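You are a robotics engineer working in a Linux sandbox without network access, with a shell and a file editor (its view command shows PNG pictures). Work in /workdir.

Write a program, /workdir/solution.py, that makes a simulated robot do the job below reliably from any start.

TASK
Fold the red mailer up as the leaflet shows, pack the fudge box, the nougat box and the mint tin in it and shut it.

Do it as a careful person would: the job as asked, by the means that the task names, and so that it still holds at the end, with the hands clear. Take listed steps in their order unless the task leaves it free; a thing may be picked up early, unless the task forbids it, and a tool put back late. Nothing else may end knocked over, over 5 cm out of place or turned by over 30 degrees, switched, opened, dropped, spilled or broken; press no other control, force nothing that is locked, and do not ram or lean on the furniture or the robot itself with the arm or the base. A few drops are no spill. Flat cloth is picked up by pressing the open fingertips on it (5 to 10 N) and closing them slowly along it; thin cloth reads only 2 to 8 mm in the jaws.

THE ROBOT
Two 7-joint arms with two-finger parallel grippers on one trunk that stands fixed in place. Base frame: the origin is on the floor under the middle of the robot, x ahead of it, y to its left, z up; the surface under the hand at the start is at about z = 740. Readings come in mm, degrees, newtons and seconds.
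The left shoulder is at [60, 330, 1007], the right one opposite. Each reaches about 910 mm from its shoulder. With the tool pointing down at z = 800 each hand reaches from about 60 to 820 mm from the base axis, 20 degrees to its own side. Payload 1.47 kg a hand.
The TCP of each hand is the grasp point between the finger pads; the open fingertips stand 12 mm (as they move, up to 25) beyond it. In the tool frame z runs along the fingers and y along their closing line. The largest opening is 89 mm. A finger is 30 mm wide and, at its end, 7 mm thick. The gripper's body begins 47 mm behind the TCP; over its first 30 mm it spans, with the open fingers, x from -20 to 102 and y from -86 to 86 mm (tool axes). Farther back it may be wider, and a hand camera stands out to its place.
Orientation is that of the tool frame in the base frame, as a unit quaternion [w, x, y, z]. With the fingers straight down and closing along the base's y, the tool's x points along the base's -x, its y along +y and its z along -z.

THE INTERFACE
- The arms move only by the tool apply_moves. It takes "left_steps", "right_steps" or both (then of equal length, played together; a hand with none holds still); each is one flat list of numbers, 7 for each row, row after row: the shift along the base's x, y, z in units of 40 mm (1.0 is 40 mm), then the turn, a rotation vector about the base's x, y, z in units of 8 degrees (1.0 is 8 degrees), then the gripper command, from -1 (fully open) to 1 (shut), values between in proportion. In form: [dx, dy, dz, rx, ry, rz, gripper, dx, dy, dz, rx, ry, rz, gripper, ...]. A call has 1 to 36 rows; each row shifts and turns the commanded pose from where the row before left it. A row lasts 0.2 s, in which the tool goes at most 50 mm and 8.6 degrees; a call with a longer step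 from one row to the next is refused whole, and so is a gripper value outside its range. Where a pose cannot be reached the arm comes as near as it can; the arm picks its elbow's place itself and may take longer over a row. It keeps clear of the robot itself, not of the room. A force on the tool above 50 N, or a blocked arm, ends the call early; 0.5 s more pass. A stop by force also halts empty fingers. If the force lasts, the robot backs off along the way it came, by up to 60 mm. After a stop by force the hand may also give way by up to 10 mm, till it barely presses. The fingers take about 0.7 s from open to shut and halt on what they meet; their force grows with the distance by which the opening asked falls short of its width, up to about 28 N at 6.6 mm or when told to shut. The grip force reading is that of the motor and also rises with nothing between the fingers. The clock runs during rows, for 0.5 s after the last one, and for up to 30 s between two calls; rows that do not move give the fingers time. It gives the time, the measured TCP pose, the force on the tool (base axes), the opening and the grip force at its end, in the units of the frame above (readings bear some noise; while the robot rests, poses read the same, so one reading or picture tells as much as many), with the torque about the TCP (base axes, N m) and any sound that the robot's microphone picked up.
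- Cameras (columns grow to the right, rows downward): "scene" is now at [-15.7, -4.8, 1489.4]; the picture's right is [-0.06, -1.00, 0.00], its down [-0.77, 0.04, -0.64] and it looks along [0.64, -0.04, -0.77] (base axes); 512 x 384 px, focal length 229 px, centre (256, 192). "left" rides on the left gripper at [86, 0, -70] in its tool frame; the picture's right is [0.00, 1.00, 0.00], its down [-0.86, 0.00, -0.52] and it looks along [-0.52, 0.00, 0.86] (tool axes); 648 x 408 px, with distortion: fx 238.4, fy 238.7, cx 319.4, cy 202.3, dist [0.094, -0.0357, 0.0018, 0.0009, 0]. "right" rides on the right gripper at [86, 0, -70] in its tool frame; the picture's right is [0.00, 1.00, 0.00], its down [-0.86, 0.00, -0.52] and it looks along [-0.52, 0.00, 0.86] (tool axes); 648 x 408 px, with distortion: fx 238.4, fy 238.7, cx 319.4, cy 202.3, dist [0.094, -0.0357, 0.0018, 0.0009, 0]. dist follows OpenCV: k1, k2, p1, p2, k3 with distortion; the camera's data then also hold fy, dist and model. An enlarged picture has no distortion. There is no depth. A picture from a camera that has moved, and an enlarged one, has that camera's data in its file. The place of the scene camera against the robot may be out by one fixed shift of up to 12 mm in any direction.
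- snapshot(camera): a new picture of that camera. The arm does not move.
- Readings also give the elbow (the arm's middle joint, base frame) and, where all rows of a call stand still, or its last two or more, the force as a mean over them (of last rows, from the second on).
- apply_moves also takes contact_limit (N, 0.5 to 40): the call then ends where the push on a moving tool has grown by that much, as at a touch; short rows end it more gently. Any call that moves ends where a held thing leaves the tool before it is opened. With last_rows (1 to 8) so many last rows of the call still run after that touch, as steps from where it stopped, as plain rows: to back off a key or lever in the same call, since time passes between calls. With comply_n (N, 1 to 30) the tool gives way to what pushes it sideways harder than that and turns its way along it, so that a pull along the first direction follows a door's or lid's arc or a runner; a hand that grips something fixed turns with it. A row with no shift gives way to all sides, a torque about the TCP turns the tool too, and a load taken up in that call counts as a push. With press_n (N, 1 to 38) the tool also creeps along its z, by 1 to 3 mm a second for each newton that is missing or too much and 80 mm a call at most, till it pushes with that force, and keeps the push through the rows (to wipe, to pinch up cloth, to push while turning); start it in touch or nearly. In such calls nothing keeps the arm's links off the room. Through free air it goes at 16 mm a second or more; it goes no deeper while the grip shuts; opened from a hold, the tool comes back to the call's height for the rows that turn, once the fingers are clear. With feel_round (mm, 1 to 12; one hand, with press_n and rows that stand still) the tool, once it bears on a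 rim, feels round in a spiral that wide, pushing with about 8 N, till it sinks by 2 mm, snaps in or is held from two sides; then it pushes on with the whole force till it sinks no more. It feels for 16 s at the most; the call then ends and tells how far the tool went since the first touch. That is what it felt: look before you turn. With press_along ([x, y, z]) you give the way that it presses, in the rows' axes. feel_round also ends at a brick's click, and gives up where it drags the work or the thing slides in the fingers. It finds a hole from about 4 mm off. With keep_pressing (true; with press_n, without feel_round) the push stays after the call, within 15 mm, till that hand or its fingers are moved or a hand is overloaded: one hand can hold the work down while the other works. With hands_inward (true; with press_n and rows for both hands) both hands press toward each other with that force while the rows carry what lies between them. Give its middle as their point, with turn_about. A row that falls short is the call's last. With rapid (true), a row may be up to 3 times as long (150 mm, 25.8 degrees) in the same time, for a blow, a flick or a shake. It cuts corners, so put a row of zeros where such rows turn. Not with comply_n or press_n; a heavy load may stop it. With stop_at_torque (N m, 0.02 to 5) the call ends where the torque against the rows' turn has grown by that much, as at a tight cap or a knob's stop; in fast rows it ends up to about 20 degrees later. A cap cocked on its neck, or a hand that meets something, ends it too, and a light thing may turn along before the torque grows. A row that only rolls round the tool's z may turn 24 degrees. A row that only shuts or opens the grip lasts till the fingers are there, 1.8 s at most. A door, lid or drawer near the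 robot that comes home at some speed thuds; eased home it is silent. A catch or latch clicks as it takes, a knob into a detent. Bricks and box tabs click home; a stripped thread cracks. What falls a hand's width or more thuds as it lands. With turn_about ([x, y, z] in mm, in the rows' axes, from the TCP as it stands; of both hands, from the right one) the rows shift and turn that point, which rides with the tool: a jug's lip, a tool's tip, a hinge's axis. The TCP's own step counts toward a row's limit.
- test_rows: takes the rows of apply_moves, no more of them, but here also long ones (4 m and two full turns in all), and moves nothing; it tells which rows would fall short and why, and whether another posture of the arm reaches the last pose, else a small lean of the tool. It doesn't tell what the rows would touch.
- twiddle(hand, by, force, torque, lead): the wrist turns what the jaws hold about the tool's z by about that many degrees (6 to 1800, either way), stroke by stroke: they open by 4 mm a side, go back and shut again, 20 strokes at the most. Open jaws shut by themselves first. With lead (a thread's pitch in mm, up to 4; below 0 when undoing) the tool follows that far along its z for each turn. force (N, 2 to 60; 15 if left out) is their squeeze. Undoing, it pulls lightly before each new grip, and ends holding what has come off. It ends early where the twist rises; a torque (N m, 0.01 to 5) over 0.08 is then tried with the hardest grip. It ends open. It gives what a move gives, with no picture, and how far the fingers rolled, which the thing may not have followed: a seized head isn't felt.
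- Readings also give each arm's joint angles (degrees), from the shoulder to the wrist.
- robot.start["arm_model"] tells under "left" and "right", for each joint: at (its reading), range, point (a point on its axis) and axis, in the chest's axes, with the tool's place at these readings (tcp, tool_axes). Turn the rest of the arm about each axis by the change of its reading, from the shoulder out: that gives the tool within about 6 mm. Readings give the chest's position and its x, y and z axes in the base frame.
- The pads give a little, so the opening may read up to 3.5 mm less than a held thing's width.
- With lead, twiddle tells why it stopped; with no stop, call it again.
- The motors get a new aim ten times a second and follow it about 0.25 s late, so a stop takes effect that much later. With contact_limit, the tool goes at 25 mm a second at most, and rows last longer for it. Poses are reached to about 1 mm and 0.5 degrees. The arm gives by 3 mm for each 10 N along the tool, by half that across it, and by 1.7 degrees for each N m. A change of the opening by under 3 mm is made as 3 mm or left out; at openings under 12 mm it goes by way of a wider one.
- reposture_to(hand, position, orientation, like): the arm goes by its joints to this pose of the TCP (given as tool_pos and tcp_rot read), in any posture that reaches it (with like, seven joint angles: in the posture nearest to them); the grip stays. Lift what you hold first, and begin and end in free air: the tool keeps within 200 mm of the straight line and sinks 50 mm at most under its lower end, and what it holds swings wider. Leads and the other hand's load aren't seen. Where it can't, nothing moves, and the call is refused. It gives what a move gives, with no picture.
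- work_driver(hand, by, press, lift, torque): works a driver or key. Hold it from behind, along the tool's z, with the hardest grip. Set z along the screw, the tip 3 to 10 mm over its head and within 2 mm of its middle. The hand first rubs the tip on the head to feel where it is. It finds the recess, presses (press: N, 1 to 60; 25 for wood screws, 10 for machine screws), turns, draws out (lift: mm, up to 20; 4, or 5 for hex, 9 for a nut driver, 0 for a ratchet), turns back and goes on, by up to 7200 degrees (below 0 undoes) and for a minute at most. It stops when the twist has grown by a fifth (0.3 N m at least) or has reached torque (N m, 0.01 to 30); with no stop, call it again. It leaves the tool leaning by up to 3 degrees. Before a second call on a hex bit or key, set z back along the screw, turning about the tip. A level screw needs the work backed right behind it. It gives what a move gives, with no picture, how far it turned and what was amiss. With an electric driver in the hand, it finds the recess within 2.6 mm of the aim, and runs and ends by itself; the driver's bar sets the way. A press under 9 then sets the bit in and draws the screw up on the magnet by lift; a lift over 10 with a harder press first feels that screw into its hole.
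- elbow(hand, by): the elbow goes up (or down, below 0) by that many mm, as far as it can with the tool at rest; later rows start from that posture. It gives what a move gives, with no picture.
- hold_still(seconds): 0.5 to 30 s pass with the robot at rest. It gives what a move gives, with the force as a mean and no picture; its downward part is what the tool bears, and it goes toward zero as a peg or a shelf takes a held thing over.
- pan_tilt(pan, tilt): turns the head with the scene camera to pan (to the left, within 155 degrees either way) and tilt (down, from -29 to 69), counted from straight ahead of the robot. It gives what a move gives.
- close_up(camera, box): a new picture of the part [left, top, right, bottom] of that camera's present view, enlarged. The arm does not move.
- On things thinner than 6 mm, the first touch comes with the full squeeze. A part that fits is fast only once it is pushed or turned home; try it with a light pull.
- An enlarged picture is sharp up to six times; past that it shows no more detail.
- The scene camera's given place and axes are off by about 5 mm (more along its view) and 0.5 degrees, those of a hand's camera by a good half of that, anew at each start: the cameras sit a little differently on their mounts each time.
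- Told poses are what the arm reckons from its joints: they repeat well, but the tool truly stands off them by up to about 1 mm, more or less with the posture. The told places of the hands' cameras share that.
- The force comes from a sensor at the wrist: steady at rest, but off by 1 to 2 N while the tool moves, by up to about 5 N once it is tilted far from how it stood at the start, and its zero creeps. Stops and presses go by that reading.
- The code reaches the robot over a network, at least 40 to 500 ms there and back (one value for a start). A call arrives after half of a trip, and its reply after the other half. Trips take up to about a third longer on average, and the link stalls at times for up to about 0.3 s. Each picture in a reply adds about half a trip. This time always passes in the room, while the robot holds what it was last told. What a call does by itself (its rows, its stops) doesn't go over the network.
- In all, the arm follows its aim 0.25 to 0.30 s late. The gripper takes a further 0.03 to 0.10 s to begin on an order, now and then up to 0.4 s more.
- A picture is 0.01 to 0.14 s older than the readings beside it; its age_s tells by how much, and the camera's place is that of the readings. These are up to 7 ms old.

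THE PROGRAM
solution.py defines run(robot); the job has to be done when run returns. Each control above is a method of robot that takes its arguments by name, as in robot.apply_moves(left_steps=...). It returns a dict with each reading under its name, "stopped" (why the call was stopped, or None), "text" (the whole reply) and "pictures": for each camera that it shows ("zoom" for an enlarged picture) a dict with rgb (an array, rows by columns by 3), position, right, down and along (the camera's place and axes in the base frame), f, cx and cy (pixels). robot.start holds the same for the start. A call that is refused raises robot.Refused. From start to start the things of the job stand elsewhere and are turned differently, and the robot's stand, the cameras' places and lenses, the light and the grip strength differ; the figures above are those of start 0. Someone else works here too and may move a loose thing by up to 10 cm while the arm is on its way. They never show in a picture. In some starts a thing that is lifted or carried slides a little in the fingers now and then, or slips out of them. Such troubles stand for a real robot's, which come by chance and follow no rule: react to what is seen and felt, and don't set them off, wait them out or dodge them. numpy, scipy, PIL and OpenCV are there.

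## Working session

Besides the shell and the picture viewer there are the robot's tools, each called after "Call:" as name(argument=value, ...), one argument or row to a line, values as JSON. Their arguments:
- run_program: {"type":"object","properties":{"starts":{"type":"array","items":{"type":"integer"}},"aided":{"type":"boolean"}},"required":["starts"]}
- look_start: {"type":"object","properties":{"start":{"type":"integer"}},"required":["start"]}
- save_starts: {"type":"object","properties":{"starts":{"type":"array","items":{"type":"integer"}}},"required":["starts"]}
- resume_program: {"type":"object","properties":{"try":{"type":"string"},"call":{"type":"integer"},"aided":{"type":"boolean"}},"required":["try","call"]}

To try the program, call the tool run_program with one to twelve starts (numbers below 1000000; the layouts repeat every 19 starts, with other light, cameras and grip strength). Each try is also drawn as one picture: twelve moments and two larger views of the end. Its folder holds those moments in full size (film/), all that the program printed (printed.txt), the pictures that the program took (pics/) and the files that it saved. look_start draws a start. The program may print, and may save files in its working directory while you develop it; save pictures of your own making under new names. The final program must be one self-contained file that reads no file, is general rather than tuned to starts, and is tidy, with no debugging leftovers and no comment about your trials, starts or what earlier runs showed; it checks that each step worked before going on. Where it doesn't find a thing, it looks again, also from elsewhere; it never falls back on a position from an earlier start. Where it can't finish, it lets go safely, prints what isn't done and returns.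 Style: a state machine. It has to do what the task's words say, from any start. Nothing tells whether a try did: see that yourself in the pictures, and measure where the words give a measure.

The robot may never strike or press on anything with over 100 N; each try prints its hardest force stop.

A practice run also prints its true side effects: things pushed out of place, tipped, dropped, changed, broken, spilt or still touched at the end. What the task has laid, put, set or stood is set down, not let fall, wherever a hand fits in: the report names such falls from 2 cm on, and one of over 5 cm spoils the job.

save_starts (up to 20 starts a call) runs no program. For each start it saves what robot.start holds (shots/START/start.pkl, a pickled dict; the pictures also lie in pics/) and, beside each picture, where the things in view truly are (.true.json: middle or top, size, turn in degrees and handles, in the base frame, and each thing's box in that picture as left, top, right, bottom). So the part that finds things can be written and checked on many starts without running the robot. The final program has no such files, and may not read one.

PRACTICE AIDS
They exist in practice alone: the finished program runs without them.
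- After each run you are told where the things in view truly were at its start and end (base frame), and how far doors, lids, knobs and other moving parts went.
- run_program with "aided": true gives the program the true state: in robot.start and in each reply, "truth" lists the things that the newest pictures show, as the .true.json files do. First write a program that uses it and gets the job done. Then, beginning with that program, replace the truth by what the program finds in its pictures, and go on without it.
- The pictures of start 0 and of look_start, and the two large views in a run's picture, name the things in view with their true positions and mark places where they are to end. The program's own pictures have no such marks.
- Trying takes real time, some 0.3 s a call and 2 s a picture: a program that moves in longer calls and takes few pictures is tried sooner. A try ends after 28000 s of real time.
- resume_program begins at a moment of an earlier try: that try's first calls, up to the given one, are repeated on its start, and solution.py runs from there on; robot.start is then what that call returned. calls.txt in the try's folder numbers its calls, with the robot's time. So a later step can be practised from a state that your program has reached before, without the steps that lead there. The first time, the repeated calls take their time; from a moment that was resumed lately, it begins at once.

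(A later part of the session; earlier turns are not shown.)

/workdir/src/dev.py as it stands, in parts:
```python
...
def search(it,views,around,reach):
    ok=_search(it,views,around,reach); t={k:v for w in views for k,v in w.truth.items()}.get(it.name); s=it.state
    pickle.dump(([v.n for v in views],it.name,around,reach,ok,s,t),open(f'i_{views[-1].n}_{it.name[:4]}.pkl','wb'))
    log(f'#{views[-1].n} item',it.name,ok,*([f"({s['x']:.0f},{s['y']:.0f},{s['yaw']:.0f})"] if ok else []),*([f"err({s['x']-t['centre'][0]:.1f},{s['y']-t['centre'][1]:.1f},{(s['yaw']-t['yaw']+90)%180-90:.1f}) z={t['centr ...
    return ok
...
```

Call:
run_program(
  starts=[5,6,12,1,10,16,13,9],
  aided=true,
)

```text
start 5: the program ran to its end; ended at 815 s after 509 calls; force stops 0; side effects: none; picture: runs/047_start5/film.png
truly, at the start (base frame, mm): red mailer middle [591.0, -35.0, 741.0], turned -94.0 degrees; fudge box middle [580.0, -343.0, 750.0], turned -88.0 degrees; red mailer inside top [595.0, -35.0, 743.0], turned -94.0 degrees; nougat box middle [678.0, 312.0, 749.0], turned -101.0 degrees; mint tin middle [700.0, -335.0, 749.0], turned -85.0 degrees; red mailer left front ear middle [525.0, 76.0, 741.0], turned to -0.0 degrees (shut 90.0, open 0.0); red mailer left inner wall middle [605.0, 146.0, 741.0], turned to -0.0 degrees (shut 90.0, open 0.0); red mailer left wall top middle [603.0, 115.0, 741.0], turned to -0.0 degrees (shut 90.0, open 0.0); red mailer left outer wall middle [600.0, 82.0, 741.0], turned to -0.0 degrees (shut 90.0, open 0.0); red mailer right front ear middle [509.0, -134.0, 741.0], turned to -0.0 degrees (shut 90.0, open 0.0); red mailer front wall middle [516.0, -29.0, 741.0], turned to 0.0 degrees (shut 90.0, open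 0.0); red mailer right inner wall middle [577.0, -216.0, 741.0], turned to -0.0 degrees (shut 90.0, open 0.0); red mailer right wall top middle [579.0, -184.0, 741.0], turned to -0.0 degrees (shut 90.0, open 0.0); red mailer right outer wall middle [582.0, -152.0, 741.0], turned to -0.0 degrees (shut 90.0, open 0.0); red mailer left back ear middle [673.0, 64.0, 741.0], turned to 0.0 degrees (shut 90.0, open 0.0); red mailer right back ear middle [656.0, -145.0, 741.0], turned to 0.0 degrees (shut 90.0, open 0.0)
truly, at the end (base frame, mm): red mailer right wall top middle [525.0, -82.0, 799.0], turned to 94.1 degrees (shut 90.0, open 0.0); red mailer left wall top middle [516.0, 88.0, 799.0], turned to 90.9 degrees (shut 90.0, open 0.0); red mailer right outer wall middle [525.0, -86.0, 771.0], turned to 89.5 degrees (shut 90.0, open 0.0); red mailer right inner wall middle [525.0, -78.0, 771.0], turned to 85.2 degrees (shut 90.0, open 0.0); red mailer right lid wing middle [526.0, -72.0, 777.0], turned to 95.9 degrees (shut 90.0, open 0.0); red mailer left outer wall middle [515.0, 91.0, 771.0], turned to 89.5 degrees (shut 90.0, open 0.0); red mailer left inner wall middle [516.0, 84.0, 771.0], turned to 88.4 degrees (shut 90.0, open 0.0); red mailer left lid wing middle [518.0, 77.0, 777.0], turned to 98.9 degrees (shut 90.0, open 0.0); red mailer lid middle [521.0, 3.0, 797.0], turned to 91.5 degrees (shut 90.0, open 0.0); red mailer front wall middle [474.0, 0.0, 770.0], turned to 89.2 degrees (shut 90.0, open 0.0); red mailer tuck flap middle [477.0, 0.0, 770.0], turned to 88.0 degrees (shut 90.0, open 0.0); red mailer back wall middle [566.0, 5.0, 771.0], turned to 91.2 degrees (shut 90.0, open 0.0)
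truly, parts that move: red mailer left front ear turns from 90 (shut) to 0 (open) degrees: -0 at the start, -0.8 to 150.8 on the way, 89.4 at the end; red mailer left inner wall turns from 90 (shut) to 0 (open) degrees: -0 at the start, -0 to 110 on the way, 88.4 at the end; red mailer left wall top turns from 90 (shut) to 0 (open) degrees: -0 at the start, -0.3 to 99.6 on the way, 90.9 at the end; red mailer left outer wall turns from 90 (shut) to 0 (open) degrees: -0 at the start, -0 to 90.4 on the way, 89.5 at the end; red mailer right front ear turns from 90 (shut) to 0 (open) degrees: -0 at the start, -0.8 to 147.7 on the way, 89.4 at the end; red mailer front wall turns from 90 (shut) to 0 (open) degrees: 0 at the start, 0 to 134.7 on the way, 89.2 at the end; red mailer right inner wall turns from 90 (shut) to 0 (open) degrees: -0 at the start, -0.1 to 110.6 on the way, 85.2 at the end; red mailer right wall top turns from 90 (shut) to 0 (open) degrees: -0 at the start, -0 to 95.8 on the way, 94.1 at the end
fold right side: the right side has sprung open
fold right side: the right side has sprung open
The mailer is folded, packed and shut.

start 6: the program ran to its end; ended at 395 s after 207 calls; force stops 1, the hardest at 52 N; side effects: gift box front is still touched; gift box right roll is still touched; gift box right inner is still touched; picture: runs/047_start6/film.png
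truly, at the start (base frame, mm): red mailer middle [401.0, 128.0, 741.0], turned -112.0 degrees; fudge box middle [401.0, -189.0, 750.0], turned -92.0 degrees; red mailer inside top [405.0, 127.0, 743.0], turned -112.0 degrees; nougat box middle [439.0, 406.0, 749.0], turned -97.0 degrees; mint tin middle [473.0, -203.0, 749.0], turned -75.0 degrees; red mailer left outer wall middle [445.0, 237.0, 741.0], turned to -0.0 degrees (shut 90.0, open 0.0); red mailer left front ear middle [372.0, 253.0, 741.0], turned to -0.0 degrees (shut 90.0, open 0.0); red mailer right inner wall middle [334.0, -40.0, 741.0], turned to -0.0 degrees (shut 90.0, open 0.0); red mailer left wall top middle [457.0, 267.0, 741.0], turned to -0.0 degrees (shut 90.0, open 0.0); red mailer right wall top middle [345.0, -11.0, 741.0], turned to -0.0 degrees (shut 90.0, open 0.0); red mailer right back ear middle [431.0, 3.0, 741.0], turned to 0.0 degrees (shut 90.0, open 0.0); red mailer left back ear middle [509.0, 198.0, 741.0], turned to 0.0 degrees (shut 90.0, open 0.0); red mailer front wall middle [332.0, 156.0, 741.0], turned to 0.0 degrees (shut 90.0, open 0.0); red mailer right outer wall middle [357.0, 19.0, 741.0], turned to -0.0 degrees (shut 90.0, open 0.0); red mailer left inner wall middle [469.0, 296.0, 741.0], turned to -0.0 degrees (shut 90.0, open 0.0); red mailer back wall middle [472.0, 100.0, 741.0], turned to -0.0 degrees (shut 90.0, open 0.0)
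truly, at the end (base frame, mm): red mailer middle [473.0, 106.0, 742.0], turned -90.0 degrees; fudge box middle [401.0, -189.0, 750.0], turned -92.0 degrees; red mailer inside top [477.0, 106.0, 743.0], turned -90.0 degrees; nougat box middle [439.0, 406.0, 749.0], turned -97.0 degrees; mint tin middle [473.0, -203.0, 749.0], turned -75.0 degrees; red mailer right inner wall middle [473.0, 43.0, 798.0], turned to 4.8 degrees (shut 90.0, open 0.0); red mailer right wall top middle [472.0, 12.0, 799.0], turned to 96.3 degrees (shut 90.0, open 0.0); red mailer left front ear middle [447.0, 192.0, 769.0], turned to 86.8 degrees (shut 90.0, open 0.0); red mailer front wall middle [426.0, 106.0, 770.0], turned to 89.8 degrees (shut 90.0, open 0.0); red mailer right front ear middle [446.0, 21.0, 769.0], turned to 89.2 degrees (shut 90.0, open 0.0); red mailer right outer wall middle [472.0, 13.0, 770.0], turned to 80.7 degrees (shut 90.0, open 0.0); red mailer right back ear middle [500.0, 22.0, 769.0], turned to 92.4 degrees (shut 90.0, open 0.0); red mailer right lid wing middle [522.0, 8.0, 844.0], turned to -0.5 degrees (shut 90.0, open 0.0); red mailer left back ear middle [501.0, 192.0, 769.0], turned to 85.4 degrees (shut 90.0, open 0.0); red mailer left outer wall middle [474.0, 224.0, 742.0], turned to 0.9 degrees (shut 90.0, open 0.0); red mailer lid middle [522.0, 106.0, 844.0], turned to -0.0 degrees (shut 90.0, open 0.0)
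truly, parts that move: red mailer left outer wall turns from 90 (shut) to 0 (open) degrees: -0 at the start, -0 to 7.1 on the way, 0.9 at the end; red mailer left front ear turns from 90 (shut) to 0 (open) degrees: -0 at the start, -1.3 to 149.1 on the way, 86.8 at the end; red mailer right inner wall turns from 90 (shut) to 0 (open) degrees: -0 at the start, -0 to 11.6 on the way, 4.8 at the end; red mailer left wall top turns from 90 (shut) to 0 (open) degrees: -0 at the start, -0 to 0.5 on the way, 0.5 at the end; red mailer right wall top turns from 90 (shut) to 0 (open) degrees: -0 at the start, -0.4 to 97.7 on the way, 96.3 at the end; red mailer right back ear turns from 90 (shut) to 0 (open) degrees: 0 at the start, -41 to 156.3 on the way, 92.4 at the end; red mailer left back ear turns from 90 (shut) to 0 (open) degrees: 0 at the start, -41 to 150.1 on the way, 85.4 at the end; red mailer front wall turns from 90 (shut) to 0 (open) degrees: 0 at the start, 0 to 134.9 on the way, 89.8 at the end
fold right side: an arm was stopped: stopped in row 7 (right hand): the force on the tool passed its limit at 52 N (the readings are from after the stop); the commanded pose is now the measured one
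drawing back: hands would collide
Not done: fold right side and all that follows. The mailer is not shut.

start 12: the program ran to its end; ended at 782 s after 410 calls; force stops 0; side effects: none; picture: runs/047_start12/film.png
truly, at the start (base frame, mm): red mailer middle [567.0, -141.0, 741.0], turned -75.0 degrees; fudge box middle [555.0, -413.0, 750.0], turned -98.0 degrees; red mailer inside top [570.0, -140.0, 743.0], turned -75.0 degrees; nougat box middle [607.0, 144.0, 749.0], turned -82.0 degrees; mint tin middle [623.0, -404.0, 749.0], turned -103.0 degrees; red mailer left inner wall middle [519.0, 34.0, 741.0], turned to -0.0 degrees (shut 90.0, open 0.0); red mailer left wall top middle [528.0, 4.0, 741.0], turned to -0.0 degrees (shut 90.0, open 0.0); red mailer left outer wall middle [536.0, -28.0, 741.0], turned to -0.0 degrees (shut 90.0, open 0.0); red mailer left front ear middle [468.0, -59.0, 741.0], turned to -0.0 degrees (shut 90.0, open 0.0); red mailer left back ear middle [611.0, -21.0, 741.0], turned to 0.0 degrees (shut 90.0, open 0.0); red mailer front wall middle [494.0, -161.0, 741.0], turned to 0.0 degrees (shut 90.0, open 0.0); red mailer left lid wing middle [685.0, -8.0, 741.0], turned to 0.0 degrees (shut 90.0, open 0.0); red mailer right front ear middle [523.0, -262.0, 741.0], turned to -0.0 degrees (shut 90.0, open 0.0); red mailer back wall middle [640.0, -121.0, 741.0], turned to -0.0 degrees (shut 90.0, open 0.0); red mailer right inner wall middle [614.0, -316.0, 741.0], turned to -0.0 degrees (shut 90.0, open 0.0); red mailer right wall top middle [606.0, -286.0, 741.0], turned to -0.0 degrees (shut 90.0, open 0.0)
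truly, at the end (base frame, mm): red mailer middle [470.0, -129.0, 741.0], turned -90.0 degrees; fudge box middle [555.0, -413.0, 750.0], turned -98.0 degrees; red mailer inside top [474.0, -129.0, 743.0], turned -90.0 degrees; nougat box middle [607.0, 144.0, 749.0], turned -82.0 degrees; red mailer tuck flap middle [519.0, -129.0, 915.0], turned to 1.0 degrees (shut 90.0, open 0.0); red mailer right lid wing middle [518.0, -227.0, 844.0], turned to -1.2 degrees (shut 90.0, open 0.0); red mailer left lid wing middle [518.0, -32.0, 844.0], turned to 0.0 degrees (shut 90.0, open 0.0); red mailer right wall top middle [469.0, -214.0, 799.0], turned to 93.8 degrees (shut 90.0, open 0.0); red mailer lid middle [518.0, -129.0, 844.0], turned to -0.6 degrees (shut 90.0, open 0.0); red mailer left wall top middle [470.0, -6.0, 790.0], turned to 57.0 degrees (shut 90.0, open 0.0); red mailer left inner wall middle [470.0, -35.0, 799.0], turned to 60.3 degrees (shut 90.0, open 0.0); red mailer right inner wall middle [469.0, -211.0, 771.0], turned to 85.5 degrees (shut 90.0, open 0.0); red mailer right outer wall middle [469.0, -218.0, 771.0], turned to 89.5 degrees (shut 90.0, open 0.0); red mailer front wall middle [423.0, -129.0, 770.0], turned to 89.4 degrees (shut 90.0, open 0.0); red mailer right back ear middle [496.0, -214.0, 769.0], turned to 89.4 degrees (shut 90.0, open 0.0); red mailer left outer wall middle [470.0, -23.0, 764.0], turned to 51.7 degrees (shut 90.0, open 0.0)
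truly, parts that move: red mailer left inner wall turns from 90 (shut) to 0 (open) degrees: -0 at the start, -0.3 to 108.3 on the way, 60.3 at the end; red mailer left wall top turns from 90 (shut) to 0 (open) degrees: -0 at the start, -0.3 to 99.2 on the way, 57 at the end; red mailer left outer wall turns from 90 (shut) to 0 (open) degrees: -0 at the start, -0.1 to 90.8 on the way, 51.7 at the end; red mailer left front ear turns from 90 (shut) to 0 (open) degrees: -0 at the start, -2.5 to 150.9 on the way, 88 at the end; red mailer left back ear turns from 90 (shut) to 0 (open) degrees: 0 at the start, -28.4 to 146.3 on the way, 85.3 at the end; red mailer front wall turns from 90 (shut) to 0 (open) degrees: 0 at the start, 0 to 135.7 on the way, 89.4 at the end; red mailer left lid wing turns from 90 (shut) to 0 (open) degrees: 0 at the start, 0 to 0 on the way, 0 at the end; red mailer right front ear turns from 90 (shut) to 0 (open) degrees: -0 at the start, -2.5 to 150.7 on the way, 89.4 at the end
fold right side: the right side has sprung open
fold left side: the left side has sprung open
fold left side: the left side has sprung open
fold left side: the left side has sprung open
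Not done: fold left side and all that follows. The mailer is not shut.

start 1: the program ran to its end; ended at 661 s after 402 calls; force stops 0; side effects: none; picture: runs/047_start1/film.png
truly, at the start (base frame, mm): red mailer middle [399.0, 102.0, 741.0], turned -100.0 degrees; fudge box middle [413.0, -302.0, 750.0], turned -68.0 degrees; red mailer inside top [402.0, 102.0, 743.0], turned -100.0 degrees; nougat box middle [461.0, 348.0, 749.0], turned 115.0 degrees; mint tin middle [484.0, -297.0, 749.0], turned -87.0 degrees; red mailer left outer wall middle [419.0, 218.0, 741.0], turned to -0.0 degrees (shut 90.0, open 0.0); red mailer left back ear middle [490.0, 193.0, 741.0], turned to 0.0 degrees (shut 90.0, open 0.0); red mailer left wall top middle [425.0, 250.0, 741.0], turned to -0.0 degrees (shut 90.0, open 0.0); red mailer back wall middle [473.0, 89.0, 741.0], turned to -0.0 degrees (shut 90.0, open 0.0); red mailer left front ear middle [344.0, 219.0, 741.0], turned to -0.0 degrees (shut 90.0, open 0.0); red mailer left inner wall middle [430.0, 281.0, 741.0], turned to -0.0 degrees (shut 90.0, open 0.0); red mailer front wall middle [324.0, 115.0, 741.0], turned to 0.0 degrees (shut 90.0, open 0.0); red mailer left lid wing middle [562.0, 172.0, 741.0], turned to 0.0 degrees (shut 90.0, open 0.0); red mailer lid middle [546.0, 76.0, 741.0], turned to -0.0 degrees (shut 90.0, open 0.0); red mailer right inner wall middle [367.0, -76.0, 741.0], turned to -0.0 degrees (shut 90.0, open 0.0); red mailer right lid wing middle [528.0, -20.0, 741.0], turned to 0.0 degrees (shut 90.0, open 0.0)
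truly, at the end (base frame, mm): red mailer middle [453.0, -13.0, 741.0], turned -86.0 degrees; fudge box middle [373.0, -373.0, 750.0], turned -72.0 degrees; red mailer inside top [457.0, -13.0, 743.0], turned -86.0 degrees; nougat box middle [461.0, 348.0, 749.0], turned 115.0 degrees; mint tin middle [484.0, -297.0, 749.0], turned -87.0 degrees; red mailer left lid wing middle [494.0, 88.0, 844.0], turned to -0.7 degrees (shut 90.0, open 0.0); red mailer right lid wing middle [509.0, -107.0, 844.0], turned to -0.2 degrees (shut 90.0, open 0.0); red mailer right wall top middle [463.0, -140.0, 787.0], turned to 55.2 degrees (shut 90.0, open 0.0); red mailer right inner wall middle [460.0, -113.0, 799.0], turned to 61.0 degrees (shut 90.0, open 0.0); red mailer left wall top middle [446.0, 72.0, 799.0], turned to 94.1 degrees (shut 90.0, open 0.0); red mailer tuck flap middle [502.0, -9.0, 915.0], turned to 1.2 degrees (shut 90.0, open 0.0); red mailer left outer wall middle [446.0, 75.0, 771.0], turned to 89.5 degrees (shut 90.0, open 0.0); red mailer left front ear middle [420.0, 70.0, 769.0], turned to 89.4 degrees (shut 90.0, open 0.0); red mailer right outer wall middle [461.0, -121.0, 763.0], turned to 46.3 degrees (shut 90.0, open 0.0); red mailer right front ear middle [433.0, -100.0, 769.0], turned to 87.7 degrees (shut 90.0, open 0.0); red mailer left inner wall middle [446.0, 68.0, 771.0], turned to 85.2 degrees (shut 90.0, open 0.0)
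truly, parts that move: red mailer left outer wall turns from 90 (shut) to 0 (open) degrees: -0 at the start, -0 to 90.5 on the way, 89.5 at the end; red mailer left back ear turns from 90 (shut) to 0 (open) degrees: 0 at the start, -37.8 to 151.2 on the way, 89.4 at the end; red mailer left wall top turns from 90 (shut) to 0 (open) degrees: -0 at the start, -0 to 99.3 on the way, 94.1 at the end; red mailer back wall turns from 90 (shut) to 0 (open) degrees: -0 at the start, -1.1 to 150.7 on the way, 88.7 at the end; red mailer left front ear turns from 90 (shut) to 0 (open) degrees: -0 at the start, -0 to 150.7 on the way, 89.4 at the end; red mailer left inner wall turns from 90 (shut) to 0 (open) degrees: -0 at the start, -0 to 109.8 on the way, 85.2 at the end; red mailer front wall turns from 90 (shut) to 0 (open) degrees: 0 at the start, 0 to 134.1 on the way, 89.4 at the end; red mailer left lid wing turns from 90 (shut) to 0 (open) degrees: 0 at the start, -0.8 to 0.2 on the way, -0.7 at the end
pack: the fudge box met the mailer's rim
pack: the fudge box met the mailer's rim
pack: the fudge box met the mailer's rim
pack: the mailer doesn't look as it should
pack: the mailer doesn't look as it should
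pack: the mailer doesn't look as it should
Not done: pack and all that follows. The mailer is not shut.

start 10: the program ran to its end; ended at 914 s after 450 calls; force stops 0; side effects: none; picture: runs/047_start10/film.png
truly, at the start (base frame, mm): red mailer middle [569.0, 166.0, 741.0], turned -64.0 degrees; fudge box middle [525.0, -186.0, 750.0], turned -83.0 degrees; red mailer inside top [573.0, 168.0, 743.0], turned -64.0 degrees; nougat box middle [571.0, 409.0, 749.0], turned -44.0 degrees; mint tin middle [631.0, -201.0, 749.0], turned -87.0 degrees; red mailer left front ear middle [457.0, 229.0, 741.0], turned to -0.0 degrees (shut 90.0, open 0.0); red mailer left outer wall middle [518.0, 272.0, 741.0], turned to -0.0 degrees (shut 90.0, open 0.0); red mailer left wall top middle [504.0, 301.0, 741.0], turned to -0.0 degrees (shut 90.0, open 0.0); red mailer left inner wall middle [491.0, 330.0, 741.0], turned to -0.0 degrees (shut 90.0, open 0.0); red mailer front wall middle [501.0, 134.0, 741.0], turned to 0.0 degrees (shut 90.0, open 0.0); red mailer left back ear middle [590.0, 293.0, 741.0], turned to 0.0 degrees (shut 90.0, open 0.0); red mailer back wall middle [637.0, 199.0, 741.0], turned to -0.0 degrees (shut 90.0, open 0.0); red mailer left lid wing middle [661.0, 319.0, 741.0], turned to 0.0 degrees (shut 90.0, open 0.0); red mailer right front ear middle [548.0, 40.0, 741.0], turned to -0.0 degrees (shut 90.0, open 0.0); red mailer lid middle [704.0, 231.0, 741.0], turned to -0.0 degrees (shut 90.0, open 0.0); red mailer right outer wall middle [620.0, 60.0, 741.0], turned to -0.0 degrees (shut 90.0, open 0.0)
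truly, at the end (base frame, mm): red mailer left wall top middle [482.0, 195.0, 799.0], turned to 94.2 degrees (shut 90.0, open 0.0); red mailer right wall top middle [478.0, 24.0, 799.0], turned to 94.0 degrees (shut 90.0, open 0.0); red mailer left outer wall middle [482.0, 198.0, 771.0], turned to 89.5 degrees (shut 90.0, open 0.0); red mailer right outer wall middle [478.0, 21.0, 771.0], turned to 89.5 degrees (shut 90.0, open 0.0); red mailer left lid wing middle [483.0, 185.0, 777.0], turned to 93.6 degrees (shut 90.0, open 0.0); red mailer left inner wall middle [481.0, 191.0, 771.0], turned to 85.1 degrees (shut 90.0, open 0.0); red mailer right inner wall middle [478.0, 28.0, 771.0], turned to 85.3 degrees (shut 90.0, open 0.0); red mailer right lid wing middle [480.0, 35.0, 777.0], turned to 95.9 degrees (shut 90.0, open 0.0); red mailer lid middle [480.0, 110.0, 797.0], turned to 91.5 degrees (shut 90.0, open 0.0); red mailer front wall middle [433.0, 111.0, 770.0], turned to 89.2 degrees (shut 90.0, open 0.0); red mailer tuck flap middle [436.0, 111.0, 770.0], turned to 88.1 degrees (shut 90.0, open 0.0); red mailer back wall middle [526.0, 109.0, 771.0], turned to 91.2 degrees (shut 90.0, open 0.0)
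truly, parts that move: red mailer left front ear turns from 90 (shut) to 0 (open) degrees: -0 at the start, -0.6 to 156.4 on the way, 89.4 at the end; red mailer left outer wall turns from 90 (shut) to 0 (open) degrees: -0 at the start, -0 to 90.5 on the way, 89.5 at the end; red mailer left wall top turns from 90 (shut) to 0 (open) degrees: -0 at the start, -0 to 99.6 on the way, 94.2 at the end; red mailer left inner wall turns from 90 (shut) to 0 (open) degrees: -0 at the start, -0 to 99.4 on the way, 85.1 at the end; red mailer front wall turns from 90 (shut) to 0 (open) degrees: 0 at the start, 0 to 134.5 on the way, 89.2 at the end; red mailer left back ear turns from 90 (shut) to 0 (open) degrees: 0 at the start, -16.4 to 144 on the way, 89.4 at the end; red mailer back wall turns from 90 (shut) to 0 (open) degrees: -0 at the start, -1.3 to 143.6 on the way, 91.2 at the end; red mailer left lid wing turns from 90 (shut) to 0 (open) degrees: 0 at the start, 0 to 165.8 on the way, 93.6 at the end
The mailer is folded, packed and shut.

start 16: the program ran to its end; ended at 509 s after 276 calls; force stops 1, the hardest at 57 N; side effects: none; picture: runs/047_start16/film.png
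truly, at the start (base frame, mm): red mailer middle [419.0, -51.0, 741.0], turned -95.0 degrees; fudge box middle [474.0, -360.0, 750.0], turned -75.0 degrees; red mailer inside top [423.0, -51.0, 743.0], turned -95.0 degrees; nougat box middle [514.0, 213.0, 749.0], turned 67.0 degrees; mint tin middle [562.0, -366.0, 749.0], turned -97.0 degrees; red mailer left back ear middle [502.0, 47.0, 741.0], turned to 0.0 degrees (shut 90.0, open 0.0); red mailer left outer wall middle [430.0, 66.0, 741.0], turned to -0.0 degrees (shut 90.0, open 0.0); red mailer left wall top middle [433.0, 99.0, 741.0], turned to -0.0 degrees (shut 90.0, open 0.0); red mailer back wall middle [495.0, -57.0, 741.0], turned to -0.0 degrees (shut 90.0, open 0.0); red mailer left inner wall middle [435.0, 130.0, 741.0], turned to -0.0 degrees (shut 90.0, open 0.0); red mailer left front ear middle [355.0, 60.0, 741.0], turned to -0.0 degrees (shut 90.0, open 0.0); red mailer left lid wing middle [577.0, 34.0, 741.0], turned to 0.0 degrees (shut 90.0, open 0.0); red mailer front wall middle [344.0, -44.0, 741.0], turned to -0.0 degrees (shut 90.0, open 0.0); red mailer lid middle [568.0, -64.0, 741.0], turned to -0.0 degrees (shut 90.0, open 0.0); red mailer right back ear middle [484.0, -162.0, 741.0], turned to 0.0 degrees (shut 90.0, open 0.0); red mailer tuck flap middle [638.0, -70.0, 741.0], turned to -0.0 degrees (shut 90.0, open 0.0)
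truly, at the end (base frame, mm): red mailer middle [471.0, -120.0, 741.0], turned -94.0 degrees; fudge box middle [474.0, -360.0, 750.0], turned -75.0 degrees; red mailer inside top [475.0, -121.0, 743.0], turned -94.0 degrees; nougat box middle [514.0, 213.0, 749.0], turned 67.0 degrees; mint tin middle [562.0, -366.0, 749.0], turned -97.0 degrees; red mailer right lid wing middle [515.0, -221.0, 844.0], turned to -0.6 degrees (shut 90.0, open 0.0); red mailer tuck flap middle [523.0, -124.0, 915.0], turned to 1.2 degrees (shut 90.0, open 0.0); red mailer right wall top middle [466.0, -206.0, 800.0], turned to 79.0 degrees (shut 90.0, open 0.0); red mailer lid middle [520.0, -124.0, 844.0], turned to -1.0 degrees (shut 90.0, open 0.0); red mailer right outer wall middle [466.0, -209.0, 771.0], turned to 89.6 degrees (shut 90.0, open 0.0); red mailer right front ear middle [438.0, -204.0, 770.0], turned to 89.4 degrees (shut 90.0, open 0.0); red mailer right inner wall middle [466.0, -202.0, 773.0], turned to 100.1 degrees (shut 90.0, open 0.0); red mailer left lid wing middle [526.0, -26.0, 844.0], turned to 0.0 degrees (shut 90.0, open 0.0); red mailer right back ear middle [493.0, -207.0, 769.0], turned to 89.4 degrees (shut 90.0, open 0.0); red mailer left inner wall middle [482.0, 60.0, 754.0], turned to 1.1 degrees (shut 90.0, open 0.0); red mailer front wall middle [424.0, -118.0, 770.0], turned to 88.1 degrees (shut 90.0, open 0.0)
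truly, parts that move: red mailer left back ear turns from 90 (shut) to 0 (open) degrees: 0 at the start, -34.2 to 146.5 on the way, 83.9 at the end; red mailer left outer wall turns from 90 (shut) to 0 (open) degrees: -0 at the start, -0.1 to 22.7 on the way, 6.8 at the end; red mailer left wall top turns from 90 (shut) to 0 (open) degrees: -0 at the start, -0.3 to 5.4 on the way, 1 at the end; red mailer back wall turns from 90 (shut) to 0 (open) degrees: -0 at the start, -0.8 to 149.9 on the way, 88.7 at the end; red mailer left inner wall turns from 90 (shut) to 0 (open) degrees: -0 at the start, -0 to 4.7 on the way, 1.1 at the end; red mailer left front ear turns from 90 (shut) to 0 (open) degrees: -0 at the start, -6.3 to 145.3 on the way, 68.8 at the end; red mailer left lid wing turns from 90 (shut) to 0 (open) degrees: 0 at the start, 0 to 0.1 on the way, 0 at the end; red mailer front wall turns from 90 (shut) to 0 (open) degrees: -0 at the start, -0 to 137.8 on the way, 88.1 at the end
fold right side: the right side has sprung open
fold right side: an arm was stopped: stopped in row 9 (left hand): the force on the tool passed its limit at 57 N (the readings are from after the stop); the commanded pose is now the measured one
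fold right side: the mailer doesn't look as it should
Not done: fold right side and all that follows. The mailer is not shut.

start 13: the program ran to its end; ended at 618 s after 395 calls; force stops 1, the hardest at 60 N; side effects: none; picture: runs/047_start13/film.png
truly, at the start (base frame, mm): red mailer middle [495.0, 27.0, 741.0], turned -122.0 degrees; fudge box middle [528.0, -239.0, 750.0], turned -83.0 degrees; red mailer inside top [498.0, 24.0, 743.0], turned -122.0 degrees; nougat box middle [566.0, 282.0, 749.0], turned -47.0 degrees; mint tin middle [598.0, -278.0, 749.0], turned -96.0 degrees; red mailer right inner wall middle [398.0, -127.0, 741.0], turned to -0.0 degrees (shut 90.0, open 0.0); red mailer right back ear middle [501.0, -102.0, 741.0], turned to 0.0 degrees (shut 90.0, open 0.0); red mailer right wall top middle [415.0, -100.0, 741.0], turned to -0.0 degrees (shut 90.0, open 0.0); red mailer right lid wing middle [569.0, -136.0, 741.0], turned to 0.0 degrees (shut 90.0, open 0.0); red mailer right outer wall middle [432.0, -73.0, 741.0], turned to -0.0 degrees (shut 90.0, open 0.0); red mailer left front ear middle [489.0, 155.0, 741.0], turned to -0.0 degrees (shut 90.0, open 0.0); red mailer right front ear middle [376.0, -23.0, 741.0], turned to -0.0 degrees (shut 90.0, open 0.0); red mailer front wall middle [431.0, 67.0, 741.0], turned to 0.0 degrees (shut 90.0, open 0.0); red mailer back wall middle [559.0, -14.0, 741.0], turned to -0.0 degrees (shut 90.0, open 0.0); red mailer lid middle [621.0, -53.0, 741.0], turned to -0.0 degrees (shut 90.0, open 0.0); red mailer left outer wall middle [558.0, 126.0, 741.0], turned to -0.0 degrees (shut 90.0, open 0.0)
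truly, at the end (base frame, mm): red mailer middle [446.0, -26.0, 741.0], turned -97.0 degrees; fudge box middle [528.0, -239.0, 750.0], turned -83.0 degrees; red mailer inside top [450.0, -26.0, 743.0], turned -97.0 degrees; nougat box middle [566.0, 282.0, 749.0], turned -47.0 degrees; mint tin middle [598.0, -278.0, 749.0], turned -96.0 degrees; red mailer right lid wing middle [483.0, -129.0, 844.0], turned to -1.0 degrees (shut 90.0, open 0.0); red mailer left lid wing middle [507.0, 65.0, 844.0], turned to -0.1 degrees (shut 90.0, open 0.0); red mailer right wall top middle [436.0, -110.0, 799.0], turned to 94.4 degrees (shut 90.0, open 0.0); red mailer tuck flap middle [497.0, -32.0, 915.0], turned to 1.0 degrees (shut 90.0, open 0.0); red mailer left inner wall middle [468.0, 151.0, 759.0], turned to 17.3 degrees (shut 90.0, open 0.0); red mailer right outer wall middle [436.0, -114.0, 771.0], turned to 89.5 degrees (shut 90.0, open 0.0); red mailer right inner wall middle [436.0, -107.0, 771.0], turned to 84.9 degrees (shut 90.0, open 0.0); red mailer left front ear middle [430.0, 67.0, 769.0], turned to 75.5 degrees (shut 90.0, open 0.0); red mailer lid middle [495.0, -32.0, 844.0], turned to -0.7 degrees (shut 90.0, open 0.0); red mailer left wall top middle [465.0, 123.0, 746.0], turned to 3.6 degrees (shut 90.0, open 0.0); red mailer left back ear middle [484.0, 58.0, 769.0], turned to 82.8 degrees (shut 90.0, open 0.0)
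truly, parts that move: red mailer right inner wall turns from 90 (shut) to 0 (open) degrees: -0 at the start, -0 to 106.5 on the way, 84.9 at the end; red mailer right back ear turns from 90 (shut) to 0 (open) degrees: 0 at the start, -43.6 to 153.4 on the way, 89.4 at the end; red mailer right wall top turns from 90 (shut) to 0 (open) degrees: -0 at the start, -0.3 to 98.9 on the way, 94.4 at the end; red mailer right lid wing turns from 90 (shut) to 0 (open) degrees: 0 at the start, -3 to 0 on the way, -1 at the end; red mailer right outer wall turns from 90 (shut) to 0 (open) degrees: -0 at the start, -0 to 90.9 on the way, 89.5 at the end; red mailer left front ear turns from 90 (shut) to 0 (open) degrees: -0 at the start, -2.6 to 151 on the way, 75.5 at the end; red mailer right front ear turns from 90 (shut) to 0 (open) degrees: -0 at the start, -2.6 to 150.8 on the way, 89.4 at the end; red mailer front wall turns from 90 (shut) to 0 (open) degrees: 0 at the start, 0 to 135.7 on the way, 89.5 at the end
fold right side: the right side has sprung open
fold right side: an arm was stopped: stopped in row 7 (right hand): the force on the tool passed its limit at 60 N (the readings are from after the stop); the commanded pose is now the measured one
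fold left side: the mailer doesn't look as it should
fold left side: the mailer doesn't look as it should
fold left side: the mailer doesn't look as it should
Not done: fold left side and all that follows. The mailer is not shut.

start 9: the program ran to its end; ended at 657 s after 336 calls; force stops 0; side effects: none; picture: runs/047_start9/film.png
truly, at the start (base frame, mm): red mailer middle [544.0, 131.0, 741.0], turned -73.0 degrees; fudge box middle [481.0, -186.0, 750.0], turned -91.0 degrees; red mailer inside top [548.0, 132.0, 743.0], turned -73.0 degrees; nougat box middle [580.0, 400.0, 749.0], turned -35.0 degrees; mint tin middle [604.0, -176.0, 749.0], turned -75.0 degrees; red mailer left front ear middle [442.0, 209.0, 741.0], turned to -0.0 degrees (shut 90.0, open 0.0); red mailer left wall top middle [499.0, 274.0, 741.0], turned to -0.0 degrees (shut 90.0, open 0.0); red mailer left outer wall middle [509.0, 243.0, 741.0], turned to -0.0 degrees (shut 90.0, open 0.0); red mailer left inner wall middle [490.0, 304.0, 741.0], turned to -0.0 degrees (shut 90.0, open 0.0); red mailer right front ear middle [505.0, 9.0, 741.0], turned to -0.0 degrees (shut 90.0, open 0.0); red mailer front wall middle [472.0, 109.0, 741.0], turned to 0.0 degrees (shut 90.0, open 0.0); red mailer right inner wall middle [599.0, -42.0, 741.0], turned to -0.0 degrees (shut 90.0, open 0.0); red mailer right wall top middle [589.0, -12.0, 741.0], turned to -0.0 degrees (shut 90.0, open 0.0); red mailer left back ear middle [583.0, 254.0, 741.0], turned to 0.0 degrees (shut 90.0, open 0.0); red mailer right outer wall middle [579.0, 19.0, 741.0], turned to -0.0 degrees (shut 90.0, open 0.0); red mailer back wall middle [616.0, 154.0, 741.0], turned to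 -0.0 degrees (shut 90.0, open 0.0)
truly, at the end (base frame, mm): red mailer middle [481.0, 107.0, 741.0], turned -92.0 degrees; fudge box middle [481.0, -186.0, 750.0], turned -91.0 degrees; red mailer inside top [485.0, 107.0, 743.0], turned -92.0 degrees; nougat box middle [580.0, 400.0, 749.0], turned -35.0 degrees; mint tin middle [604.0, -176.0, 749.0], turned -75.0 degrees; red mailer tuck flap middle [550.0, 105.0, 913.0], turned to 1.1 degrees (shut 90.0, open 0.0); red mailer left lid wing middle [544.0, 203.0, 843.0], turned to 0.3 degrees (shut 90.0, open 0.0); red mailer right lid wing middle [538.0, 7.0, 843.0], turned to -1.1 degrees (shut 90.0, open 0.0); red mailer right wall top middle [477.0, -16.0, 791.0], turned to 57.1 degrees (shut 90.0, open 0.0); red mailer lid middle [541.0, 105.0, 844.0], turned to -0.1 degrees (shut 90.0, open 0.0); red mailer right inner wall middle [478.0, 13.0, 800.0], turned to 58.3 degrees (shut 90.0, open 0.0); red mailer left front ear middle [452.0, 193.0, 772.0], turned to 87.0 degrees (shut 90.0, open 0.0); red mailer front wall middle [429.0, 108.0, 770.0], turned to 79.3 degrees (shut 90.0, open 0.0); red mailer left back ear middle [514.0, 193.0, 771.0], turned to 84.5 degrees (shut 90.0, open 0.0); red mailer right front ear middle [447.0, 22.0, 772.0], turned to 88.6 degrees (shut 90.0, open 0.0); red mailer right outer wall middle [478.0, 0.0, 765.0], turned to 52.2 degrees (shut 90.0, open 0.0)
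truly, parts that move: red mailer left front ear turns from 90 (shut) to 0 (open) degrees: -0 at the start, -2.7 to 147.1 on the way, 87 at the end; red mailer left wall top turns from 90 (shut) to 0 (open) degrees: -0 at the start, -0 to 0.6 on the way, 0.5 at the end; red mailer left outer wall turns from 90 (shut) to 0 (open) degrees: -0 at the start, -0 to 6.5 on the way, 0.5 at the end; red mailer left inner wall turns from 90 (shut) to 0 (open) degrees: -0 at the start, -0 to 0.3 on the way, 0.3 at the end; red mailer right front ear turns from 90 (shut) to 0 (open) degrees: -0 at the start, -2.7 to 150 on the way, 88.6 at the end; red mailer front wall turns from 90 (shut) to 0 (open) degrees: 0 at the start, 0 to 135.8 on the way, 79.3 at the end; red mailer right inner wall turns from 90 (shut) to 0 (open) degrees: -0 at the start, -0 to 107.2 on the way, 58.3 at the end; red mailer right wall top turns from 90 (shut) to 0 (open) degrees: -0 at the start, -0.3 to 98.3 on the way, 57.1 at the end
fold right side: the right side has sprung open
fold right side: the right side has sprung open
fold right side: the right side has sprung open
Not done: fold right side and all that follows. The mailer is not shut.
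```

Call:
resume_program(
  try="044_start13",
  call=250,
  aided=true,
)

```text
start 13: the program ran to its end; ended at 502 s after 3 calls; force stops 0; side effects: gift box right dust is still touched; gift fudge is still touched; gift box flap is still touched; picture: runs/048_start13/film.png
truly, at the start (base frame, mm): red mailer middle [495.0, 27.0, 741.0], turned -122.0 degrees; fudge box middle [528.0, -239.0, 750.0], turned -83.0 degrees; red mailer inside top [498.0, 24.0, 743.0], turned -122.0 degrees; nougat box middle [566.0, 282.0, 749.0], turned -47.0 degrees; mint tin middle [598.0, -278.0, 749.0], turned -96.0 degrees; red mailer right inner wall middle [398.0, -127.0, 741.0], turned to -0.0 degrees (shut 90.0, open 0.0); red mailer right back ear middle [501.0, -102.0, 741.0], turned to 0.0 degrees (shut 90.0, open 0.0); red mailer right wall top middle [415.0, -100.0, 741.0], turned to -0.0 degrees (shut 90.0, open 0.0); red mailer right lid wing middle [569.0, -136.0, 741.0], turned to 0.0 degrees (shut 90.0, open 0.0); red mailer right outer wall middle [432.0, -73.0, 741.0], turned to -0.0 degrees (shut 90.0, open 0.0); red mailer left front ear middle [489.0, 155.0, 741.0], turned to -0.0 degrees (shut 90.0, open 0.0); red mailer right front ear middle [376.0, -23.0, 741.0], turned to -0.0 degrees (shut 90.0, open 0.0); red mailer front wall middle [431.0, 67.0, 741.0], turned to 0.0 degrees (shut 90.0, open 0.0); red mailer back wall middle [559.0, -14.0, 741.0], turned to -0.0 degrees (shut 90.0, open 0.0); red mailer lid middle [621.0, -53.0, 741.0], turned to -0.0 degrees (shut 90.0, open 0.0); red mailer left outer wall middle [558.0, 126.0, 741.0], turned to -0.0 degrees (shut 90.0, open 0.0)
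truly, at the end (base frame, mm): red mailer middle [382.0, 95.0, 742.0], turned -144.0 degrees; fudge box middle [441.0, -20.0, 809.0], turned 0.0 degrees; red mailer inside top [384.0, 91.0, 743.0], turned -144.0 degrees; nougat box middle [566.0, 282.0, 749.0], turned -47.0 degrees; mint tin middle [598.0, -278.0, 749.0], turned -96.0 degrees; red mailer lid middle [406.0, 61.0, 844.0], turned to 3.8 degrees (shut 90.0, open 0.0); red mailer back wall middle [409.0, 57.0, 771.0], turned to 90.9 degrees (shut 90.0, open 0.0); red mailer right lid wing middle [327.0, 3.0, 844.0], turned to 1.2 degrees (shut 90.0, open 0.0); red mailer tuck flap middle [402.0, 66.0, 914.0], turned to 1.3 degrees (shut 90.0, open 0.0); red mailer right wall top middle [313.0, 44.0, 799.0], turned to 93.9 degrees (shut 90.0, open 0.0); red mailer right inner wall middle [316.0, 46.0, 771.0], turned to 85.4 degrees (shut 90.0, open 0.0); red mailer right outer wall middle [310.0, 42.0, 770.0], turned to 89.5 degrees (shut 90.0, open 0.0); red mailer left wall top middle [450.0, 145.0, 800.0], turned to 93.8 degrees (shut 90.0, open 0.0); red mailer left lid wing middle [485.0, 118.0, 844.0], turned to -0.4 degrees (shut 90.0, open 0.0); red mailer left front ear middle [435.0, 166.0, 769.0], turned to 89.4 degrees (shut 90.0, open 0.0); red mailer left inner wall middle [447.0, 143.0, 771.0], turned to 85.4 degrees (shut 90.0, open 0.0)
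truly, parts that move: red mailer right inner wall turns from 90 (shut) to 0 (open) degrees: -0 at the start, -0 to 111 on the way, 85.4 at the end; red mailer right back ear turns from 90 (shut) to 0 (open) degrees: 0 at the start, -4.2 to 150 on the way, 89.4 at the end; red mailer right wall top turns from 90 (shut) to 0 (open) degrees: -0 at the start, -0.3 to 94.2 on the way, 93.9 at the end; red mailer right lid wing turns from 90 (shut) to 0 (open) degrees: 0 at the start, -2.6 to 1.5 on the way, 1.2 at the end; red mailer right outer wall turns from 90 (shut) to 0 (open) degrees: -0 at the start, -0 to 90.5 on the way, 89.5 at the end; red mailer left front ear turns from 90 (shut) to 0 (open) degrees: -0 at the start, -1.1 to 150.5 on the way, 89.4 at the end; red mailer right front ear turns from 90 (shut) to 0 (open) degrees: -0 at the start, -1.1 to 150.1 on the way, 89.4 at the end; red mailer front wall turns from 90 (shut) to 0 (open) degrees: 0 at the start, 0 to 134.8 on the way, 89.7 at the end
```

```bash
cd /workdir
for s in 5 6 12 1 10 16 13 9; do echo "--- $s"; cat runs/047_start$s/log.txt | awk '/== .*fold_right_side/{p=1} /== .*seat_tabs/{p=0} p' | grep -E 'held|grip (right|left) (0|26) |==|FAIL|STOP|press' | grep -v 'left the tool' | python3 -c "
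import sys,re
side='r'
out=[]
for l in sys.stdin:
    if '==' in l:
        side='r' if 'right' in l else 'l'; out.append('\n'+l.split()[1]+side+':'); continue
    if 'FAIL' in l: out.append('FAIL'); continue
    if 'STOP' in l: out.append('STOP'); continue
    if 'press' in l: continue
    g=lambda k:(re.search(k+r'=(-?\d+)',l) or [0,'?'])[1]
    if 'held' in l:
        v=re.findall(r'\[([^\]]*)\]',l); f=[float(x) for x in v[1 if side=='r' else 0].split()]
        ops=l.split(']')[2].split()[:2]
        out.append(f\"{g(side+'ow')}/{g(side+'wt')}/{g(side+'iw')}({f[1]:.0f},{f[2]:.0f})\")
    elif ('grip right' in l)==(side=='r'): out.append('G'+l.split()[4]+':'+f\"{g(side+'ow')}/{g(side+'wt')}/{g(side+'iw')}\")
print(' '.join(out).strip())
" | cut -c1-260; done
```

```text
--- 5
#162r: 83/86/8(0,2) 84/92/6(-0,7) 91/95/50(-13,11) 91/96/63(-9,21) 91/96/63(-0,16) 91/96/64(2,10) G40.0:90/94/66 G34.0:91/71/101 FAIL 
#203r: 90/56/59(-0,0) 90/56/59(-1,7) 91/71/82(-20,11) 91/78/88(-17,15) 91/78/89(-11,13) 91/70/103(-11,8) G44.8:91/70/104 G46.8:91/70/104 FAIL 
#252r: 90/56/64(-2,-1) 90/57/68(-2,2) 90/62/69(-2,2) 89/72/82(-1,0) 90/75/92(-2,-0) 89/73/100(-1,-3) G9.2:90/70/111 G25.6:90/75/104 90/88/91(-3,15) 
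#301l: 89/68/10(-0,3) 86/82/10(0,2) 90/99/22(0,2) 90/99/48(-1,1) 89/98/62(-1,0) 89/82/85(-1,-4) G9.5:90/70/110 G26.5:90/77/102 90/85/?(1,7)
--- 6
#193r: 83/87/9(-0,2) 81/96/4(-1,8) STOP FAIL
--- 12
#169r: 85/86/10(-0,2) 82/94/5(-1,8) 88/96/32(1,4) 89/98/54(4,7) 89/98/63(7,5) 89/98/63(5,2) G33.6:89/98/63 G31.5:89/98/63 FAIL 
#210r: 86/65/39(-1,1) 90/70/38(-1,9) 90/81/48(-1,1) 90/91/61(-0,2) 89/86/79(-2,-2) 89/75/97(-1,-3) G9.2:90/70/110 G26.0:90/77/102 90/94/86(-2,20) 
#258l: 85/82/9(1,2) 82/93/5(1,6) 83/98/1(16,41) 90/98/53(-0,6) 90/98/61(-3,4) 89/98/62(-3,0) G33.6:89/98/62 G34.4:89/98/62 FAIL 
#311l: 86/66/37(1,2) 90/70/35(2,8) 91/92/46(9,7) 91/98/60(13,18) 91/98/60(4,14) 91/91/70(2,7) G40.7:91/88/74 G33.2:91/69/108 FAIL 
#361l: 86/58/61(1,0) 88/68/61(2,7) 91/76/61(10,8) 88/87/62(-3,8) 89/86/78(-6,5) 89/86/80(-3,3) G35.3:89/86/80 G33.2:89/86/80 FAIL
--- 1
#186r: 84/84/9(-0,2) 82/93/6(-1,8) 90/98/34(-11,11) 91/98/60(-13,21) 91/98/60(-3,15) 91/91/70(2,7) G40.0:91/86/77 G33.5:90/69/107 90/72/103(-2,17) 
#227l: 86/78/9(1,1) 85/88/7(0,3) 90/99/22(0,2) 90/99/54(-1,0) 89/96/66(-3,-0) 89/73/101(-2,-2) G9.2:90/70/110 G26.4:90/77/102 90/94/85(4,16)
--- 10
#181r: 84/88/9(-0,2) 83/91/8(0,7) 91/76/49(-18,27) 91/94/66(-12,20) 91/94/66(-2,15) 91/82/84(-1,11) G37.7:91/74/95 G41.1:91/74/95 90/94/85(-3,15) 
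#222l: 89/72/9(-1,2) 86/86/8(-0,2) 90/99/20(1,2) 90/99/53(-2,0) 89/88/77(-2,0) 89/75/97(-4,-3) G9.6:90/81/99 G26.3:90/82/98 90/94/85(2,20)
--- 16
#176r: 84/87/9(-0,2) 84/92/7(-1,9) 91/98/46(-20,14) 91/98/60(-13,15) 91/98/61(-4,10) 91/92/69(-2,5) G49.9:91/82/83 G52.6:91/81/84 FAIL 
#218r: 85/57/58(-1,1) 88/60/58(-1,6) 91/79/78(-21,10) 91/83/82(-13,12) 91/80/86(-8,10) 91/72/99(-8,4) G42.5:90/75/105 G43.7:90/81/100 STOP FAIL 
#268r: FAIL
--- 13
#180r: 82/88/8(-1,2) 83/93/5(-2,8) 90/99/34(-12,12) 91/99/60(-14,18) 90/98/60(-3,12) 91/84/80(-0,4) G36.4:91/72/100 G38.8:91/72/100 FAIL 
#221r: 90/58/60(-1,0) 90/58/60(-2,7) 91/76/84(-25,10) 91/79/87(-17,12) 91/76/93(-14,10) 90/76/105(-14,3) G42.8:90/77/104 G44.0:90/80/100 STOP FAIL 
#272r: 90/74/105(-2,-0) 90/74/105(-2,0) 90/74/105(-2,1) 90/75/104(-3,2) 90/75/104(-3,0) 90/75/104(-3,-1) G9.5:90/76/104 G26.4:90/77/102 90/94/85(-5,20) 
#325l: 4/?/?(0,0) 4/?/?(0,0) 4/4/?(0,0) 4/4/?(0,-0) 4/4/?(0,-0) 4/4/?(0,-0) G0.0:4/4/? G26.0:4/4/? FAIL 
#379l: FAIL 
#387l: FAIL
--- 9
#193r: 83/84/9(0,1) 81/93/7(0,4) 89/98/30(1,4) 89/98/51(6,8) 89/98/54(8,6) 89/98/58(8,4) G33.6:89/98/60 G33.9:89/98/62 FAIL 
#233r: 87/65/37(0,1) 88/66/37(-0,7) 91/90/47(-10,8) 91/93/67(-12,18) 91/93/67(-5,13) 91/91/70(-1,7) G39.9:91/88/74 G33.6:91/69/107 FAIL 
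#283r: 84/57/58(-0,0) 85/70/58(0,6) 91/72/62(-6,7) 89/91/63(3,7) 89/91/72(7,4) 89/84/83(2,-0) G33.2:89/83/83 G31.1:89/84/80 FAIL
```

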